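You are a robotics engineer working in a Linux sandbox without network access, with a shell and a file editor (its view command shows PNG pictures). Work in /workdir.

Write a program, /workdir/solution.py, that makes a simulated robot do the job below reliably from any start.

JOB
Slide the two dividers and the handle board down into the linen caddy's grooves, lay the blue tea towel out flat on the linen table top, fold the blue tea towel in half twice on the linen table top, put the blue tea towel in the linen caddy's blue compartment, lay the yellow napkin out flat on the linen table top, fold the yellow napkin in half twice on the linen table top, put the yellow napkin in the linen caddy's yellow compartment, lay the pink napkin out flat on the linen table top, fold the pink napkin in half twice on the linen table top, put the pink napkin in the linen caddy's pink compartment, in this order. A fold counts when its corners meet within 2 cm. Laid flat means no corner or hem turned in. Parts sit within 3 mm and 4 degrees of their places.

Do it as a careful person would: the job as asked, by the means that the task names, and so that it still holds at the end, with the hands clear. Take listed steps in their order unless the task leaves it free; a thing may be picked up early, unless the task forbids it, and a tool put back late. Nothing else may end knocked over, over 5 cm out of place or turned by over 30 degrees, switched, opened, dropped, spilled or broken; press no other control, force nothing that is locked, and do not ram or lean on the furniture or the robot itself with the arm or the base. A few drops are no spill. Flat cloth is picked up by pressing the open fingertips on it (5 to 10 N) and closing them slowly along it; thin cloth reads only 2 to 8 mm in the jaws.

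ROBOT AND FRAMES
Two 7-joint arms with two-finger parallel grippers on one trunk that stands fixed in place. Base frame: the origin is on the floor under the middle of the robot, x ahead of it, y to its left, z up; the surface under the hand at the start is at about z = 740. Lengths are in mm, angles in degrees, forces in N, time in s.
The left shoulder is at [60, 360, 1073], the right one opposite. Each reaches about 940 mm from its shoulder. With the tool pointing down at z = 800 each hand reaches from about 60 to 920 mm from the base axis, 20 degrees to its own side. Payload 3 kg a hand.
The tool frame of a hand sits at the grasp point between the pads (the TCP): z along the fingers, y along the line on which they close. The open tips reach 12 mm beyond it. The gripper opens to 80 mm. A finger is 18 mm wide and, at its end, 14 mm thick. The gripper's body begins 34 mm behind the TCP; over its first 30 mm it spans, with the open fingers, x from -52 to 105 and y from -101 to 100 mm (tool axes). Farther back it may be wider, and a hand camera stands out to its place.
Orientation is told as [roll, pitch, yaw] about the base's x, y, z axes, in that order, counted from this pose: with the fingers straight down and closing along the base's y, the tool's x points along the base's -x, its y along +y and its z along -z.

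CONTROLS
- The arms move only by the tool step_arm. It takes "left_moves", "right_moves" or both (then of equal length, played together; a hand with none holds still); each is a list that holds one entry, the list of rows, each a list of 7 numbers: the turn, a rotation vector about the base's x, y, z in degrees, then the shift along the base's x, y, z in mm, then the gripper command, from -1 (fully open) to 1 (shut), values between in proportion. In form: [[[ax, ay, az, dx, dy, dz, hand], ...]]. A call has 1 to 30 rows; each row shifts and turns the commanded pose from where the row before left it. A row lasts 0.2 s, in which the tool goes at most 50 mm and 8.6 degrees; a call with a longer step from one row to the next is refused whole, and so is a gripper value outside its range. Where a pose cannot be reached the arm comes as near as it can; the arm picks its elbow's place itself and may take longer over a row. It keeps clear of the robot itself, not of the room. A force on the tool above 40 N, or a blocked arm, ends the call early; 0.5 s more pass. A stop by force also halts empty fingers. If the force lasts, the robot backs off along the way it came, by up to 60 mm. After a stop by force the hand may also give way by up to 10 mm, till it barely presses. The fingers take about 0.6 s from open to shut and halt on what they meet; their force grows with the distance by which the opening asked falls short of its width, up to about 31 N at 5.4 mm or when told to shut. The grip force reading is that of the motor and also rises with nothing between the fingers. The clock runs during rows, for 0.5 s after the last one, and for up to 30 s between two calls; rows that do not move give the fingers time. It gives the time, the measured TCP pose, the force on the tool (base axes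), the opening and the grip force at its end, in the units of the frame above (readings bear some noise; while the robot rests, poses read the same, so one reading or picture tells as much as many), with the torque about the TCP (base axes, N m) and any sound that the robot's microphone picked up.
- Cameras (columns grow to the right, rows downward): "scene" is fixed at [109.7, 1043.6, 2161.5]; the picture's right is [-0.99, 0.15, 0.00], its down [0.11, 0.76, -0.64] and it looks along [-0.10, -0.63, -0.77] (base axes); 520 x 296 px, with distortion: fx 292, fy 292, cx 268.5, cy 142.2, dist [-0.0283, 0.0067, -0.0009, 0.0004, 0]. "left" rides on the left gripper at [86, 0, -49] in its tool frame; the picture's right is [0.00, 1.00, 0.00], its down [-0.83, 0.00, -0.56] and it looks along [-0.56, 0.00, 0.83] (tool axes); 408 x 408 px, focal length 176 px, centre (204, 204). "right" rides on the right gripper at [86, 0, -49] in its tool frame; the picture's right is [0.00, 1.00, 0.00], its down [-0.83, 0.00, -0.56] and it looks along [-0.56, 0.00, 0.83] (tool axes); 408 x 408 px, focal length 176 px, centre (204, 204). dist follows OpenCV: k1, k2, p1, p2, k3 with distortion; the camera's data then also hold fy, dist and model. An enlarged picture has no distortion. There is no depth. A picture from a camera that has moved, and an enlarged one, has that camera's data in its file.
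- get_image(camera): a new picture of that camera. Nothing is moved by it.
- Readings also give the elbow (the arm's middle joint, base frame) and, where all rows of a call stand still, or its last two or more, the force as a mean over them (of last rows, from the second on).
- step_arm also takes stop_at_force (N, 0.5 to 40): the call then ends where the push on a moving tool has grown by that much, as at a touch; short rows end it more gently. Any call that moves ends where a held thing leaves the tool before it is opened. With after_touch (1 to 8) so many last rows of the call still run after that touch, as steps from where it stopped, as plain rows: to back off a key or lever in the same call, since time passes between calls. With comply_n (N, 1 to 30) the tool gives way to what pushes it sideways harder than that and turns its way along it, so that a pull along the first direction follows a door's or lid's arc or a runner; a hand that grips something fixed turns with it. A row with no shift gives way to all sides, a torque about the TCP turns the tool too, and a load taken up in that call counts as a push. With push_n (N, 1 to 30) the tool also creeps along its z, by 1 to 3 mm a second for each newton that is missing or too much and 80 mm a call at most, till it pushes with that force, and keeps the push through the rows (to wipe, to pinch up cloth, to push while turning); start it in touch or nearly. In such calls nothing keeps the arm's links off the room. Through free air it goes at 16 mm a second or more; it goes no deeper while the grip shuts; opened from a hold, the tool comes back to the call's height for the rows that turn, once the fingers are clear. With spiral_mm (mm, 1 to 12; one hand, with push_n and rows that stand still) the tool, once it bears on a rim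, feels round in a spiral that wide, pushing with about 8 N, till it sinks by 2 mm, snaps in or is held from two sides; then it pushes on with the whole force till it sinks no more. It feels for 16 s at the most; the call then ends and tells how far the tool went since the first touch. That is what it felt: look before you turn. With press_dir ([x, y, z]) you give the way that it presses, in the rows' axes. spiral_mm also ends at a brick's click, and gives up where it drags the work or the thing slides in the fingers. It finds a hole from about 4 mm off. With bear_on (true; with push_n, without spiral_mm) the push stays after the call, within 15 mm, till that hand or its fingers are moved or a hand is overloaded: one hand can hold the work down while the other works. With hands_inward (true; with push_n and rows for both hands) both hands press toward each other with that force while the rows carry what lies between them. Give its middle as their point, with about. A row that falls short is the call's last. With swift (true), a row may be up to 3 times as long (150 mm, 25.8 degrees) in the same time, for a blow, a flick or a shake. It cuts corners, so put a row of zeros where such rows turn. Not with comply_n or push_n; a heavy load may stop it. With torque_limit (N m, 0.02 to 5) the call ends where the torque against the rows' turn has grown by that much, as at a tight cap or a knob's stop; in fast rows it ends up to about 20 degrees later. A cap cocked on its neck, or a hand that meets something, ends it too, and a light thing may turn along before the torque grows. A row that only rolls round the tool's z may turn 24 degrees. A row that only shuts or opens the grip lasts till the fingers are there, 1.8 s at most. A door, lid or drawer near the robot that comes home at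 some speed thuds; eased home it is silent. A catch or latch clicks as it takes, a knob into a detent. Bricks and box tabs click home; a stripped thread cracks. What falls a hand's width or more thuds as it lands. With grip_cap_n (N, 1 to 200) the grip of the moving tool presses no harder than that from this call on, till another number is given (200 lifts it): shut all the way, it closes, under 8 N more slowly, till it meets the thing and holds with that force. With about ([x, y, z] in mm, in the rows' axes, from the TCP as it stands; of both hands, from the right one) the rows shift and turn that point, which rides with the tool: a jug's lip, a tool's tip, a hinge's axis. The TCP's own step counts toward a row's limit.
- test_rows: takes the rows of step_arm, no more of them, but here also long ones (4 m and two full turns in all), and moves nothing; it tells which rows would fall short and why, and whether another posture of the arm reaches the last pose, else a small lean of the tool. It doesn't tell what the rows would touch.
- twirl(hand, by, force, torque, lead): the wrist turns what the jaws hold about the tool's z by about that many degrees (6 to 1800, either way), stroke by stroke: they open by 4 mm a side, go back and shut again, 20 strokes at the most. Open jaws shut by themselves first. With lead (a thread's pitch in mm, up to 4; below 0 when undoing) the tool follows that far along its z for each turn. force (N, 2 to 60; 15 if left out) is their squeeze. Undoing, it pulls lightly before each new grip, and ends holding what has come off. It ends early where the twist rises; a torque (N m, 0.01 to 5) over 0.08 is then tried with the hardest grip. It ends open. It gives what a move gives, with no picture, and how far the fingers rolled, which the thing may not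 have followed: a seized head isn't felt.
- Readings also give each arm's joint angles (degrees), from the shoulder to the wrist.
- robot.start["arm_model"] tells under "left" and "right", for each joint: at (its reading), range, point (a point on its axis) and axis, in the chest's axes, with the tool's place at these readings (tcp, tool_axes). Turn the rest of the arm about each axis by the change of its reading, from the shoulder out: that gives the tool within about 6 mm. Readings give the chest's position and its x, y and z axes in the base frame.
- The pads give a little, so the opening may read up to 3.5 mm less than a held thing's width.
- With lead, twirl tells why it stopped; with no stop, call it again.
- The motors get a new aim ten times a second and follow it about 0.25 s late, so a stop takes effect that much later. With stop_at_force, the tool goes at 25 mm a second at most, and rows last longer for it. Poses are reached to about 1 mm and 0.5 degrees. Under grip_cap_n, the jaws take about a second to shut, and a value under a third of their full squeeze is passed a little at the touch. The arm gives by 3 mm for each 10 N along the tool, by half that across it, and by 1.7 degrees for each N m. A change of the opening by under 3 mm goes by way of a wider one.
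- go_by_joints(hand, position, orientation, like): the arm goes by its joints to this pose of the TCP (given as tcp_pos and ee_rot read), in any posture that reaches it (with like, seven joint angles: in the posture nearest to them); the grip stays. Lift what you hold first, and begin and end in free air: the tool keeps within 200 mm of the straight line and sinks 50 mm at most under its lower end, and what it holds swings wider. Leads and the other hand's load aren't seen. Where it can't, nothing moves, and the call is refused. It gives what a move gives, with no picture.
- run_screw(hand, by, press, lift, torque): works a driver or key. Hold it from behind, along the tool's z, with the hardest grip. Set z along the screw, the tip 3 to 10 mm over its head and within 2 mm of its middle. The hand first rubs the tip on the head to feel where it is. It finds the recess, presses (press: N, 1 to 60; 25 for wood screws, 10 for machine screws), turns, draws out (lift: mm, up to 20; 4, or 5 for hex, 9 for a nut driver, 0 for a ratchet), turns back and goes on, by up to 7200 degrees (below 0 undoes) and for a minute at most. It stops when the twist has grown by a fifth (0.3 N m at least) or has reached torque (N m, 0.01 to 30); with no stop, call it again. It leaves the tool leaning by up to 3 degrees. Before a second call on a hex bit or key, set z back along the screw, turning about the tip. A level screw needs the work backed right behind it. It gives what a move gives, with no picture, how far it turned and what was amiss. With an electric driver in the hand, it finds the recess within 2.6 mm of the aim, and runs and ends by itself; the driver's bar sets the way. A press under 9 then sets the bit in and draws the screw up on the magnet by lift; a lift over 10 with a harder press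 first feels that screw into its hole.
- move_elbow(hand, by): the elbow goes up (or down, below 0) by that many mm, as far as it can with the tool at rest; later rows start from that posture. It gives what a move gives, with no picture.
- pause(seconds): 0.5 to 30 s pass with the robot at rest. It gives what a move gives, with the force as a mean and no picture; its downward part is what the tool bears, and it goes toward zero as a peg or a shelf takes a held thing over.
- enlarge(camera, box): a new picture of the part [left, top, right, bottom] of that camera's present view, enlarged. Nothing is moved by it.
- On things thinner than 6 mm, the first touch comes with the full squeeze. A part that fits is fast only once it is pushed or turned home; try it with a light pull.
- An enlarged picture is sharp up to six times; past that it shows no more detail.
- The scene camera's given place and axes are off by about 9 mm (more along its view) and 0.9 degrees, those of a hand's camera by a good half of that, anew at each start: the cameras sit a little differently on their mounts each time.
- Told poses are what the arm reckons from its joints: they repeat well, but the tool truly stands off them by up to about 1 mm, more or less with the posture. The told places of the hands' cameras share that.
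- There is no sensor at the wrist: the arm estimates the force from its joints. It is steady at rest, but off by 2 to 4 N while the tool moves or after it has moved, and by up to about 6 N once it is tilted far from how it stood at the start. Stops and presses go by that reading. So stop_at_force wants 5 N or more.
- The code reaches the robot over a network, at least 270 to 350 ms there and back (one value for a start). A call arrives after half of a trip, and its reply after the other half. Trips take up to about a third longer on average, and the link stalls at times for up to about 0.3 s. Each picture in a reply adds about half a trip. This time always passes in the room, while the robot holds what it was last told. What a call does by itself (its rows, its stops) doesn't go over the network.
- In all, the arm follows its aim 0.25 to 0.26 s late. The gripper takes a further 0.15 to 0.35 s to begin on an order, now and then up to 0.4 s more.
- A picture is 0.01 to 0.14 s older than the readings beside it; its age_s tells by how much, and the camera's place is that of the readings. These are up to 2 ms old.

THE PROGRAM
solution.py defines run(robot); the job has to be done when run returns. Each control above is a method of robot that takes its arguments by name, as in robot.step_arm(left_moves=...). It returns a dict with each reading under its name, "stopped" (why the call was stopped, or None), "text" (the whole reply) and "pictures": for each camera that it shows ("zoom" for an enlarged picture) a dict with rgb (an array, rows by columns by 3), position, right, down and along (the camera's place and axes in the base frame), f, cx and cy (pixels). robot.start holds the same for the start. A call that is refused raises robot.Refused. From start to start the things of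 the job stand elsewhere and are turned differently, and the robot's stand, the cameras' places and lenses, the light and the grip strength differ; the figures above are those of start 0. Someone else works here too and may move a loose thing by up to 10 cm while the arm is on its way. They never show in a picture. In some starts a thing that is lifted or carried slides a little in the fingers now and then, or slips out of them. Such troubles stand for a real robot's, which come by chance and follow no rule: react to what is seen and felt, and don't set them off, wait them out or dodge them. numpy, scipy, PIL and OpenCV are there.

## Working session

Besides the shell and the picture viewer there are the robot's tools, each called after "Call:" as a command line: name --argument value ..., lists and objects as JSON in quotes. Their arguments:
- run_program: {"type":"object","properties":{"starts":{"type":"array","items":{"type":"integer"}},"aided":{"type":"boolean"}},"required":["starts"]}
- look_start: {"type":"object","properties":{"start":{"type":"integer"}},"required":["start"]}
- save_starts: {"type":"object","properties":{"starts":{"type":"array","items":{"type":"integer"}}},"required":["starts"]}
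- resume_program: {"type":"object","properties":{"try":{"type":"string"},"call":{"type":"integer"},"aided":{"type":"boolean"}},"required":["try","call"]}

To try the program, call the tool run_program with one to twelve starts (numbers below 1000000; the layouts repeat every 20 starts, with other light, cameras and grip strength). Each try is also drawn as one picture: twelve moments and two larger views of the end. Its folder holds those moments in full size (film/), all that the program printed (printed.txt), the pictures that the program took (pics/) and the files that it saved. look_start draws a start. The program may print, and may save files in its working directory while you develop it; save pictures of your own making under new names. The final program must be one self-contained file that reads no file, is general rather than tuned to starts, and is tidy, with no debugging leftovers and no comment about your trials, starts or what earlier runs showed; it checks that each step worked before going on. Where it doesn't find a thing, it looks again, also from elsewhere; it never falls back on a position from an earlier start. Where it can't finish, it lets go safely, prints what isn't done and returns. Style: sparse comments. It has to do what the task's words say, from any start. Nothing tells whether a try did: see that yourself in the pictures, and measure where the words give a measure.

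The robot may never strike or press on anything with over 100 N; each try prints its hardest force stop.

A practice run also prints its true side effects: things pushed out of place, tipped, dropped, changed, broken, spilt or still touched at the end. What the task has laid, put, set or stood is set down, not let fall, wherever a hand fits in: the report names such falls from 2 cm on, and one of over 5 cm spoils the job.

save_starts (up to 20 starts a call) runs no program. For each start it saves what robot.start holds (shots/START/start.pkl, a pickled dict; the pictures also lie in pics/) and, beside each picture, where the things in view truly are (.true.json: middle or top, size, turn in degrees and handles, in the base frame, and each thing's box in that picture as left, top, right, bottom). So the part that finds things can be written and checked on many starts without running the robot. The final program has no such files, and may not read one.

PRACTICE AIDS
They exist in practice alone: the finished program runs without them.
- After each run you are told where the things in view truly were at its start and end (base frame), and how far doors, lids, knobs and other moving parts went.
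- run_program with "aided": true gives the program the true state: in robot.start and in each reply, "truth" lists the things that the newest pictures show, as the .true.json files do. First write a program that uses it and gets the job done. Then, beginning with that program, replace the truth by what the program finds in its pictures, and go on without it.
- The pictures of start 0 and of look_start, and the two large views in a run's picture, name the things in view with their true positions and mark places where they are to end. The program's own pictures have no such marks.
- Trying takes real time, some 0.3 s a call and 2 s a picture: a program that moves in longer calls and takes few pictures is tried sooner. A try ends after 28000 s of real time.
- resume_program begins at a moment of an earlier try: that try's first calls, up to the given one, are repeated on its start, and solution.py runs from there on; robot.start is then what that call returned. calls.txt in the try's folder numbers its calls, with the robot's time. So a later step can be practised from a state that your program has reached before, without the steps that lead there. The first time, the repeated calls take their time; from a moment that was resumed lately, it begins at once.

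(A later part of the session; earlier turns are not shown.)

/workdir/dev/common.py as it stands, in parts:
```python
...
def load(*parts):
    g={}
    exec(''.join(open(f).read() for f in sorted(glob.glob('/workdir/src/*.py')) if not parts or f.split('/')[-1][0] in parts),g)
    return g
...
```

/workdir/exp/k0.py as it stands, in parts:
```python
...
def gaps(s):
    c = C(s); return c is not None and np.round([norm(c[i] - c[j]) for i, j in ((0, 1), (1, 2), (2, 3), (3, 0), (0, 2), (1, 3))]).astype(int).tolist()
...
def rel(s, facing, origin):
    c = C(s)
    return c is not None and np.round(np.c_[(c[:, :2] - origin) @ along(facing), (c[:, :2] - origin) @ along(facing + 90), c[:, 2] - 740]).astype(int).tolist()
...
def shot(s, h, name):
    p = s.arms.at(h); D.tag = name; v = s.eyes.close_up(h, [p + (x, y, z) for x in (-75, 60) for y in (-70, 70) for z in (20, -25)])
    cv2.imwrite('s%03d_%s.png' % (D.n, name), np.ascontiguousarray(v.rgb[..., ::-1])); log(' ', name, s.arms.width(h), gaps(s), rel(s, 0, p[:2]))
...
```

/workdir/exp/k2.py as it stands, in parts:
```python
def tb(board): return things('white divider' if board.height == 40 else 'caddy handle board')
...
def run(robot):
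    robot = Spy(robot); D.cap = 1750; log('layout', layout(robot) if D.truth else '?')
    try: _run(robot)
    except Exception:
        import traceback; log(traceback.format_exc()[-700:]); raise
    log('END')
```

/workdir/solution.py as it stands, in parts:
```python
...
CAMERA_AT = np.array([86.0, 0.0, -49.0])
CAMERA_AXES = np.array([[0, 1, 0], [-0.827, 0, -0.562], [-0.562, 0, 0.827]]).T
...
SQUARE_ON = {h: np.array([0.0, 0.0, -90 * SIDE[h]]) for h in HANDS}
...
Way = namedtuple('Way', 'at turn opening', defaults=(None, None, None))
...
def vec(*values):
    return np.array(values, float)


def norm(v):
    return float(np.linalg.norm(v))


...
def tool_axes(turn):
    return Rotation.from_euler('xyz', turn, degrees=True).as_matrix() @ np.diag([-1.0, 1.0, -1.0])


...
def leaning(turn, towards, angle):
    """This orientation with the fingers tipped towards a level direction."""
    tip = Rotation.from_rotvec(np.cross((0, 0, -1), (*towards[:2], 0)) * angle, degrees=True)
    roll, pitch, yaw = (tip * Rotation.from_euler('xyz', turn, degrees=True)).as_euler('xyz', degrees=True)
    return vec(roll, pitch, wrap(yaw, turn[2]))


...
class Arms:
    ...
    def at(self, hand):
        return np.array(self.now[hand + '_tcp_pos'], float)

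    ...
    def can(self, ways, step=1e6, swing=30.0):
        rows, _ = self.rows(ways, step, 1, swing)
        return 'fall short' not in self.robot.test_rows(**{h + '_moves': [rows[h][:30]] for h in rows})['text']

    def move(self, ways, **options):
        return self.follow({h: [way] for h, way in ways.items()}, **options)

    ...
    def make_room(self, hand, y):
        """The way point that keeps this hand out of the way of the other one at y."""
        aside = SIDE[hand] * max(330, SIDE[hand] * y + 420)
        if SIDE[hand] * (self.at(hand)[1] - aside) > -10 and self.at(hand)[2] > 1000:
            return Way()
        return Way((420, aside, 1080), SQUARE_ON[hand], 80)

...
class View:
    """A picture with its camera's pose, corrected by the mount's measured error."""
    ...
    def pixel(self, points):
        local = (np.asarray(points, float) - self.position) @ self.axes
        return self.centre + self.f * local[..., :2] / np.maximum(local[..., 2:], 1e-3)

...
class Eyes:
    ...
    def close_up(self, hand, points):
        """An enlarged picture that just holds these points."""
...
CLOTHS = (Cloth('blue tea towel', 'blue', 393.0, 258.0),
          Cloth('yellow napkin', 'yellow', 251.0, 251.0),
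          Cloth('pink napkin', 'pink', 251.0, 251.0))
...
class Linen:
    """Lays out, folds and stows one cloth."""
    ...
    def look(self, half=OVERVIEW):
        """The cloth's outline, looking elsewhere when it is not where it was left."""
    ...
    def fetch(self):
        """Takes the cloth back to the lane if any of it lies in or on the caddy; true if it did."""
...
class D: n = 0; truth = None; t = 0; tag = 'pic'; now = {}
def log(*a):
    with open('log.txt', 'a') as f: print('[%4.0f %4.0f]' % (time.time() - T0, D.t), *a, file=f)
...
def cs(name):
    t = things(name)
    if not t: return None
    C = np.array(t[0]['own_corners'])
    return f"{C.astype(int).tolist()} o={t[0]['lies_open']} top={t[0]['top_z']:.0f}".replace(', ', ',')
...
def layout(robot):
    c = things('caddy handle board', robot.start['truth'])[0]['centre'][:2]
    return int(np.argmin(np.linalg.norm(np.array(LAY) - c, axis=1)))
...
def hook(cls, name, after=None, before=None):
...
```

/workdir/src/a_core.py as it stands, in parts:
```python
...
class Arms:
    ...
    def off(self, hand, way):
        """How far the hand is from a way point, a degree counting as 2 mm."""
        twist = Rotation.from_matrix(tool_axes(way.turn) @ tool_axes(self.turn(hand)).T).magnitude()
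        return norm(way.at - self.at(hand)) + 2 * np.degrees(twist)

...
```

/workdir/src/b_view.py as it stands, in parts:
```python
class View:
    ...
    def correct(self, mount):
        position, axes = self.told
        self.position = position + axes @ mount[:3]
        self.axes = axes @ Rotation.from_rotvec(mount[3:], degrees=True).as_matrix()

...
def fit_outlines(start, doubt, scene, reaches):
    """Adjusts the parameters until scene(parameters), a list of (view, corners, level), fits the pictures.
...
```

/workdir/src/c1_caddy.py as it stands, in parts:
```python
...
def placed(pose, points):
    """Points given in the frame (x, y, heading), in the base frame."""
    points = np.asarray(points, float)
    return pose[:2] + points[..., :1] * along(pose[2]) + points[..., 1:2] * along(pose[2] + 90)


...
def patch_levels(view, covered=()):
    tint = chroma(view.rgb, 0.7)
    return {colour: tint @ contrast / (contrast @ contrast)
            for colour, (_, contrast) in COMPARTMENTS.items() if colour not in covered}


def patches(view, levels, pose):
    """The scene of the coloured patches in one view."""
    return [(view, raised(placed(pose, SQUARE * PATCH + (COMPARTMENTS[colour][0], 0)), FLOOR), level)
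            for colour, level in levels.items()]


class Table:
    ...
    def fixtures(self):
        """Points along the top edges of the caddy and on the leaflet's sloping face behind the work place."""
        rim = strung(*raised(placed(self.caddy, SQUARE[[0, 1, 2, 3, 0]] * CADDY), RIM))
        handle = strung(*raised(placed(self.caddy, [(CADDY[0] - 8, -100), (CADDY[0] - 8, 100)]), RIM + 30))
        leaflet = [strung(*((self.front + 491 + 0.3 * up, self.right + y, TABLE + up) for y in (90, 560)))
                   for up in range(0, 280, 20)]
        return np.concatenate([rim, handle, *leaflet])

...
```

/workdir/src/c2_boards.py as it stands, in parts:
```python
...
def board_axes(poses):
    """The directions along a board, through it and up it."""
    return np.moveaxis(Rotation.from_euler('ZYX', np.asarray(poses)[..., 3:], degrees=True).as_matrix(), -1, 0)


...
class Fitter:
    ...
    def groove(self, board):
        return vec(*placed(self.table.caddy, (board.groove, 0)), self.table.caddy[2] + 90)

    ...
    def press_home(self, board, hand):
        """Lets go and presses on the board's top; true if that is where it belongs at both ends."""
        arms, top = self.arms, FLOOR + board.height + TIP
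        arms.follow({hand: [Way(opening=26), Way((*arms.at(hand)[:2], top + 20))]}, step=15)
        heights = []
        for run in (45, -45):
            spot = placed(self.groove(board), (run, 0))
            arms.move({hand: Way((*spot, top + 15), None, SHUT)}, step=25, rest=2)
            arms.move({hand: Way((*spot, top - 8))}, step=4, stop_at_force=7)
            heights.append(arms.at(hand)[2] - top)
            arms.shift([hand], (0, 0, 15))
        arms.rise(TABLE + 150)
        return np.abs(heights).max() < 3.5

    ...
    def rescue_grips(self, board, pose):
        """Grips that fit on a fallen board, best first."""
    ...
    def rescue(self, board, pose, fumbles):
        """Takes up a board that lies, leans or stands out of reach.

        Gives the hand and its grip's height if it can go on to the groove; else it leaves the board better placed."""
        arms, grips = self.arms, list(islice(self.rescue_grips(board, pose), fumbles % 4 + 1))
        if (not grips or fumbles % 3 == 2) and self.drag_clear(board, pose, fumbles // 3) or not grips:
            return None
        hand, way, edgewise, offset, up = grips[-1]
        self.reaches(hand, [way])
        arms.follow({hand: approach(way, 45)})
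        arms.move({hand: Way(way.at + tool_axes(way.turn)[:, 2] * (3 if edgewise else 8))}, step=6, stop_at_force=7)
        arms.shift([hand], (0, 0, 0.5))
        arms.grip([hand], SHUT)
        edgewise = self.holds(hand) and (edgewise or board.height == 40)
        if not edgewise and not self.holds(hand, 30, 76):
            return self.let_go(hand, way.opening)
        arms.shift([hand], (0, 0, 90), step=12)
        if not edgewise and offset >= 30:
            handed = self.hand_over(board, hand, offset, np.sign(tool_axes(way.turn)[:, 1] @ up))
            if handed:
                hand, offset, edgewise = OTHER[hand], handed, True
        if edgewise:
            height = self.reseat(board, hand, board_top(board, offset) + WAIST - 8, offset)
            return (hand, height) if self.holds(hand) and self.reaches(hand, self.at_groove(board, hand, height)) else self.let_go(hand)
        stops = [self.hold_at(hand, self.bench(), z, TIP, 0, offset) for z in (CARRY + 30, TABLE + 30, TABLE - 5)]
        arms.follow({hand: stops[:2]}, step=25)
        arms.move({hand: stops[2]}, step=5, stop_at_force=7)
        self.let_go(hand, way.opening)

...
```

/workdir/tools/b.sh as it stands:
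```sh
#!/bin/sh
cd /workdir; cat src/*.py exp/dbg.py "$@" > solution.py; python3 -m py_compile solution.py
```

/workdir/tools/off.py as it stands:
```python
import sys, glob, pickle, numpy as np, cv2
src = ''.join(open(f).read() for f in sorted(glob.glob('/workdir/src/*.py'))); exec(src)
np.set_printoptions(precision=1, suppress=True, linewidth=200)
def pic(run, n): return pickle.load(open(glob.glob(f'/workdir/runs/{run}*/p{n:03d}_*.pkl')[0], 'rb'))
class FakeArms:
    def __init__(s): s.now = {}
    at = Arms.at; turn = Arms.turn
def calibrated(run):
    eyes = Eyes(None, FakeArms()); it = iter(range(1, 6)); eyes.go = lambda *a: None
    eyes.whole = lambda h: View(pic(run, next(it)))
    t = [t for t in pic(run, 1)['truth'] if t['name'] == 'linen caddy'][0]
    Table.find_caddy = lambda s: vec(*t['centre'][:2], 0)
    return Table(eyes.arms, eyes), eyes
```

```bash
cd /workdir; python3 - <<'E'
import re
def sub(f, a, b):
    s = open(f).read(); assert s.count(a) == 1, (f, a, s.count(a)); open(f, 'w').write(s.replace(a, b))
f = 'src/c2_boards.py'
sub(f, """        heights = []
        for run in (45, -45):
            spot = placed(self.groove(board), (run, 0))
""", """        spots, heights = placed(self.groove(board), [(45, 0), (-45, 0), (0, 0)]), []
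        in_reach = [spot for spot in spots if arms.can({hand: [Way((*spot, top + 15)), Way((*spot, top - 8))]})]
        for spot in in_reach[:2] or [arms.at(hand)[:2]]:
""")
sub(f, """        arms, grips = self.arms, list(islice(self.rescue_grips(board, pose), fumbles % 4 + 1))
""", """        if abs(board_axes(pose)[1][2]) > 0.88 and fumbles % 4 != 1:
            pose = np.r_[pose[:4], 0, np.copysign(90, np.sin(np.radians(pose[5])))]
        arms, grips = self.arms, list(islice(self.rescue_grips(board, pose), fumbles % 5 + 1))
""")
sub('src/c1_caddy.py', "for up in range(0, 280, 20)]", "for up in range(60, 280, 20)]")
sub('exp/k2.py', "D.cap = 1750", "D.cap = 2250")
s = open('exp/k2.py').read()
s += '''
def peek(s):
    A = s.arms; p = A.at('right'); A.move({'right': Way(p, vec(0, 0, 0))}, step=25, least=16)
    target, turn = p + (-30, 0, -25), leaning(SQUARE_ON['left'], vec(0, -1), 48)
    way = Way(target + (0, 260, 25) - tool_axes(turn) @ CAMERA_AT, turn, 80)
    if A.can({'left': [way]}):
        A.move({'left': way}); D.tag = 'under'
        v = s.eyes.close_up('left', [p + (x, 0, z) for x in (-85, 30) for z in (25, -90)]); cv2.imwrite('s%03d_under.png' % D.n, np.ascontiguousarray(v.rgb[..., ::-1]))
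        log('  under', D.n, gaps(s), rel(s, 0, p[:2])); A.move({'left': A.make_room('left', p[1])})
    else: log('  no peek', way.at.round())
D.stage = None
def stage(v):
    def f(*a): D.stage = v
    return f
hook(Linen, 'stow', stage(None), stage(0))
def on_lay(s, r, *a):
    if D.stage is not None and r:
        D.stage += 1
        if D.stage == 1: shot(s, 'right', 'top'); peek(s)
        if D.stage == 3: shot(s, 'right', 'low')
hook(Linen, 'lay', on_lay)
hook(Linen, 'clasp', lambda s, r, *a: shot(s, 'right', 'clasped') if r and D.stage == 0 else None)
def on_find(s, r, b, f):
    t = min(tb(b), key=lambda t: norm(np.subtract(t['centre'][:2], r[:2])), default=None)
    if t is None or t['tilt'] > 12 or f: log('find', r.round(), t and (t['centre'], t['yaw'], t['tilt']))
hook(Fitter, 'find', on_find); hook(Fitter, 'take_again', lambda s, r, h, w: log('again', h))
'''
s = s.replace("    log('END')", """    log('END')
    s = getattr(D, 'linen', None)
    if s and D.t < D.cap - 200 and len(s.table.filled) == 3:
        s = Linen(CLOTHS[layout(robot) % 3], s.arms, s.eyes, s.table, s.fixtures); s.lane, s.left = D.lane
        D.cap += 200; log('fetched', s.fetch(), cs(s.cloth.name)); s.place = s.place if s.place is not None else vec(s.table.front + 170, s.lane); s.look()""")
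s += "hook(Linen, 'choose_lane', lambda s, r: setattr(D, 'lane', (s.lane, s.left)))\n"
open('exp/k2.py', 'w').write(s)
E
tools/b.sh exp/k0.py exp/k2.py; python3 -c "
import ast,sys
exec(open('solution.py').read()); print('ok')"; python3 -m pyflakes solution.py 2>/dev/null | head; cat exp/k2.py | head -20
```

```text
ok
def tb(board): return things('white divider' if board.height == 40 else 'caddy handle board')
hook(Fitter, 'find', None, tag('find')); hook(Fitter, 'rescue', None, lambda s, b, p, k: log('rescue', b.name, p.round()))
hook(Fitter, 'slide_in', lambda s, r, *a: None if r else log('NOT IN', [s.arms.width(h) for h in HANDS]))
hook(Fitter, 'fit', lambda s, r, b: log('seated', b.name, 'holder', s.table.holder.round(), [t['centre'] for t in things('slotted holder')]))
_run = run
def run(robot):
    robot = Spy(robot); D.cap = 2250; log('layout', layout(robot) if D.truth else '?')
    try: _run(robot)
    except Exception:
        import traceback; log(traceback.format_exc()[-700:]); raise
    log('END')
    s = getattr(D, 'linen', None)
    if s and D.t < D.cap - 200 and len(s.table.filled) == 3:
        s = Linen(CLOTHS[layout(robot) % 3], s.arms, s.eyes, s.table, s.fixtures); s.lane, s.left = D.lane
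        D.cap += 200; log('fetched', s.fetch(), cs(s.cloth.name)); s.place = s.place if s.place is not None else vec(s.table.front + 170, s.lane); s.look()

def peek(s):
    A = s.arms; p = A.at('right'); A.move({'right': Way(p, vec(0, 0, 0))}, step=25, least=16)
    target, turn = p + (-30, 0, -25), leaning(SQUARE_ON['left'], vec(0, -1), 48)
    way = Way(target + (0, 260, 25) - tool_axes(turn) @ CAMERA_AT, turn, 80)
```

```bash
cd /workdir; cat exp/k5.py | head -32; python3 - <<'E'
s = open('exp/k2.py').read()
a = s.index("        s = Linen(CLOTHS[layout")
b = s.index("def peek")
s = s[:a] + """        try:
            s = Linen(CLOTHS[D.k % 3], s.arms, s.eyes, s.table, s.fixtures); s.lane, s.left = D.lane; s.place = vec(s.table.front + 170, s.lane)
            D.cap += 200; log('fetched', s.fetch(), cs(s.cloth.name)); s.look()
        except Exception:
            import traceback; log(traceback.format_exc()[-500:])

""" + s[b:]
s = s.replace("log('layout', layout(robot) if D.truth else '?')", "D.k = layout(robot) if D.truth else 0; log('layout', D.k)")
s = s.replace("""        if D.stage == 1: shot(s, 'right', 'top'); peek(s)
        if D.stage == 3: shot(s, 'right', 'low')
""", """        try:
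            if D.stage == 1: shot(s, 'right', 'top'); peek(s)
            if D.stage == 3: shot(s, 'right', 'low')
        except Exception:
            import traceback; log(traceback.format_exc()[-500:])
""")
open('exp/k2.py', 'w').write(s)
E
tools/b.sh exp/k0.py exp/k2.py; python3 - <<'E'
exec(open('/workdir/solution.py').read())
turn = leaning(SQUARE_ON['left'], vec(0, -1), 48); ax = tool_axes(turn); print(turn, ax[:, 2], ax @ CAMERA_AXES, -ax @ CAMERA_AT)
p = vec(480, 0, 915); target = p + (-30, 0, -25); cam = target + (0, 260, 25)
right, down, ahead = (ax @ CAMERA_AXES).T
g = View(dict(position=cam, right=right, down=down, along=ahead, f=176, cx=204, cy=204)); print(g.pixel([p + (x, 0, z) for x in (-85, 30) for z in (25, -90)]), 'fingers from row', 204 + .3 * 176)
E
```

```text
def dump_boards(a, e, T, F, truth):
    ts = sorted([t for t in truth if 'board' in t['name'] or 'div' in t['name']], key=lambda t: t['centre'][0])
    T.holder = vec(*ts[1]['centre'][:2], wrap(ts[1]['yaw'] + 90, 0, 180))
    a.move({'left': a.make_room('left', 150)})
    for t, b in zip(ts, BOARDS):
        place = vec(*t['centre'][:2], t['yaw']); h = 'right'
        for lean in (0, 6, 12, 18):
            hold = F.hold_at(h, place, IN_HOLDER, b.height - 7, lean, 20); up = Way(hold.at - tool_axes(hold.turn)[:, 2] * 30 + (0, 0, 70), hold.turn, 28)
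            if a.can({h: [up, hold]}): break
        a.follow({h: [up, Way(hold.at - tool_axes(hold.turn)[:, 2] * 30), hold, Way(), Way(opening=SHUT)]}, step=30)
        a.follow({h: [Way(hold.at + (0, 0, 40)), Way(hold.at + (-40, 0, 140)), Way((400, T.right - 450, 900), SQUARE_ON[h]), Way(opening=40)]})
def dump_cloth(a, T, truth, cloth):
    c = vec(*things(cloth.name, truth)[0]['centre']); h = 'left' if cloth is CLOTHS[1] else 'right'
    a.travel({h: Way((*c[:2], 860), vec(0, 0, 0), 80)}); a.move({h: Way((*c[:2], 758))}); a.grip([h], SHUT); a.shift([h], (0, 0, 300))
    a.move({h: Way((max(300, T.front - 200), -SIDE[h] * -700 if h == 'left' else T.right - 480, 1050), SQUARE_ON[h])}); a.grip([h], 80)
def run(robot):
    robot = Spy(robot); D.cap = CAP; k = layout(robot); which = WHICH(k); log('layout', k); truth = robot.start['truth']
    a = Arms(robot); e = Eyes(robot, a)
    try:
        T = Table(a, e); F = Fitter(a, e, T); [F.fit(b) for b in BOARDS]
        for c in CLOTHS[:which]: dump_cloth(a, T, truth, c)
        Linen(CLOTHS[which], a, e, T, F.obstacles).put_away()
    except Failed as f: log('FAILED', f)
    except Exception:
        import traceback; log(traceback.format_exc()[-700:])
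    log('END')

CAP = 800; WHICH = lambda k: 1 if k in (9, 19, 14, 18, 6) else 2
def tb(board): return things('white divider' if board.height == 40 else 'caddy handle board')
hook(Fitter, 'find', None, tag('find')); hook(Fitter, 'rescue', lambda s, r, *a: log('rescued', r), lambda s, b, p, k: log('rescue', b.name, p.round()))
hook(Fitter, 'slide_in', lambda s, r, *a: None if r else log('NOT IN', [s.arms.width(h) for h in HANDS])); hook(Fitter, 'drag_clear', None, lambda s, p: log('drag'))
hook(Fitter, 'fit', lambda s, r, b: log('seated', b.name))
[  0. -48. -90.] [ 0.  -0.7 -0.7] [[ 1.   0.   0. ]
 [ 0.  -0.1 -1. ]
 [-0.   1.  -0.1]] [  0.  -94.   31.1]
[[165.9 245.6]
 [168.1 168.9]
 [245.5 245.6]
 [243.1 168.9]] fingers from row 256.8
```

```bash
cd /workdir; cat > dev/t13a.py <<'E'
exec(open('tools/off.py').read())
for run in ['068_start224', '068_start229', '068_start230', '068_start232', '068_start238', '065_start200', '065_start203', '065_start209']:
    T, eyes = calibrated(run)
    fs = sorted(glob.glob(f'runs/{run}/p*.pkl'))
    for f in fs[::-1]:
        p = pickle.load(open(f, 'rb'))
        if p['f'] < 180 and p['hand'] == 'right' and abs(p['position'][2] - 1100) < 15: break
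    out = []
    for filled in ([], ['blue'], ['blue', 'yellow']):
        view = View(p, eyes.mount['right']); levels, mount = patch_levels(view, filled), eyes.mount['right']
        def scene(values):
            view.correct(mount + np.r_[view.told[1][2] * values[3], 0, 0, 0]); return patches(view, levels, values[:3])
        found, agreeing = fit_outlines(np.r_[T.caddy, 0], (20, 20, 5, 1), scene, (16, 6, 2.5)); out.append((found[:3].round(1).tolist(), agreeing))
    print(run, f[-14:], out)
E
python3 dev/t13a.py
```

```text
068_start224 039_corner.pkl [([625.6, -491.0, 0.0], 276), ([625.5, -491.3, -0.0], 182), ([623.7, -491.1, -0.2], 99)]
068_start229 038_corner.pkl [([527.8, -243.0, 0.5], 265), ([527.7, -243.2, 0.5], 168), ([525.5, -244.0, 0.8], 91)]
068_start230 043_corner.pkl [([725.7, -387.1, -1.0], 260), ([725.7, -387.1, -0.9], 164), ([724.1, -386.5, -1.2], 89)]
068_start232 037_corner.pkl [([675.1, -445.1, -0.5], 258), ([675.0, -445.3, -0.5], 169), ([674.8, -444.9, -0.6], 77)]
068_start238 040_corner.pkl [([627.3, -239.5, 1.0], 253), ([627.4, -239.3, 1.0], 166), ([625.6, -239.5, 1.0], 91)]
065_start200 045_corner.pkl [([675.2, -394.2, -0.4], 239), ([675.1, -394.1, -0.4], 172), ([673.6, -393.6, -0.7], 84)]
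065_start203 063_corner.pkl [([626.0, -390.3, 0.4], 247), ([626.1, -390.5, 0.4], 173), ([625.3, -391.4, 0.7], 95)]
065_start209 069_corner.pkl [([524.7, -243.8, 0.0], 172), ([524.8, -243.7, 0.0], 161), ([523.6, -243.8, 0.0], 91)]
```

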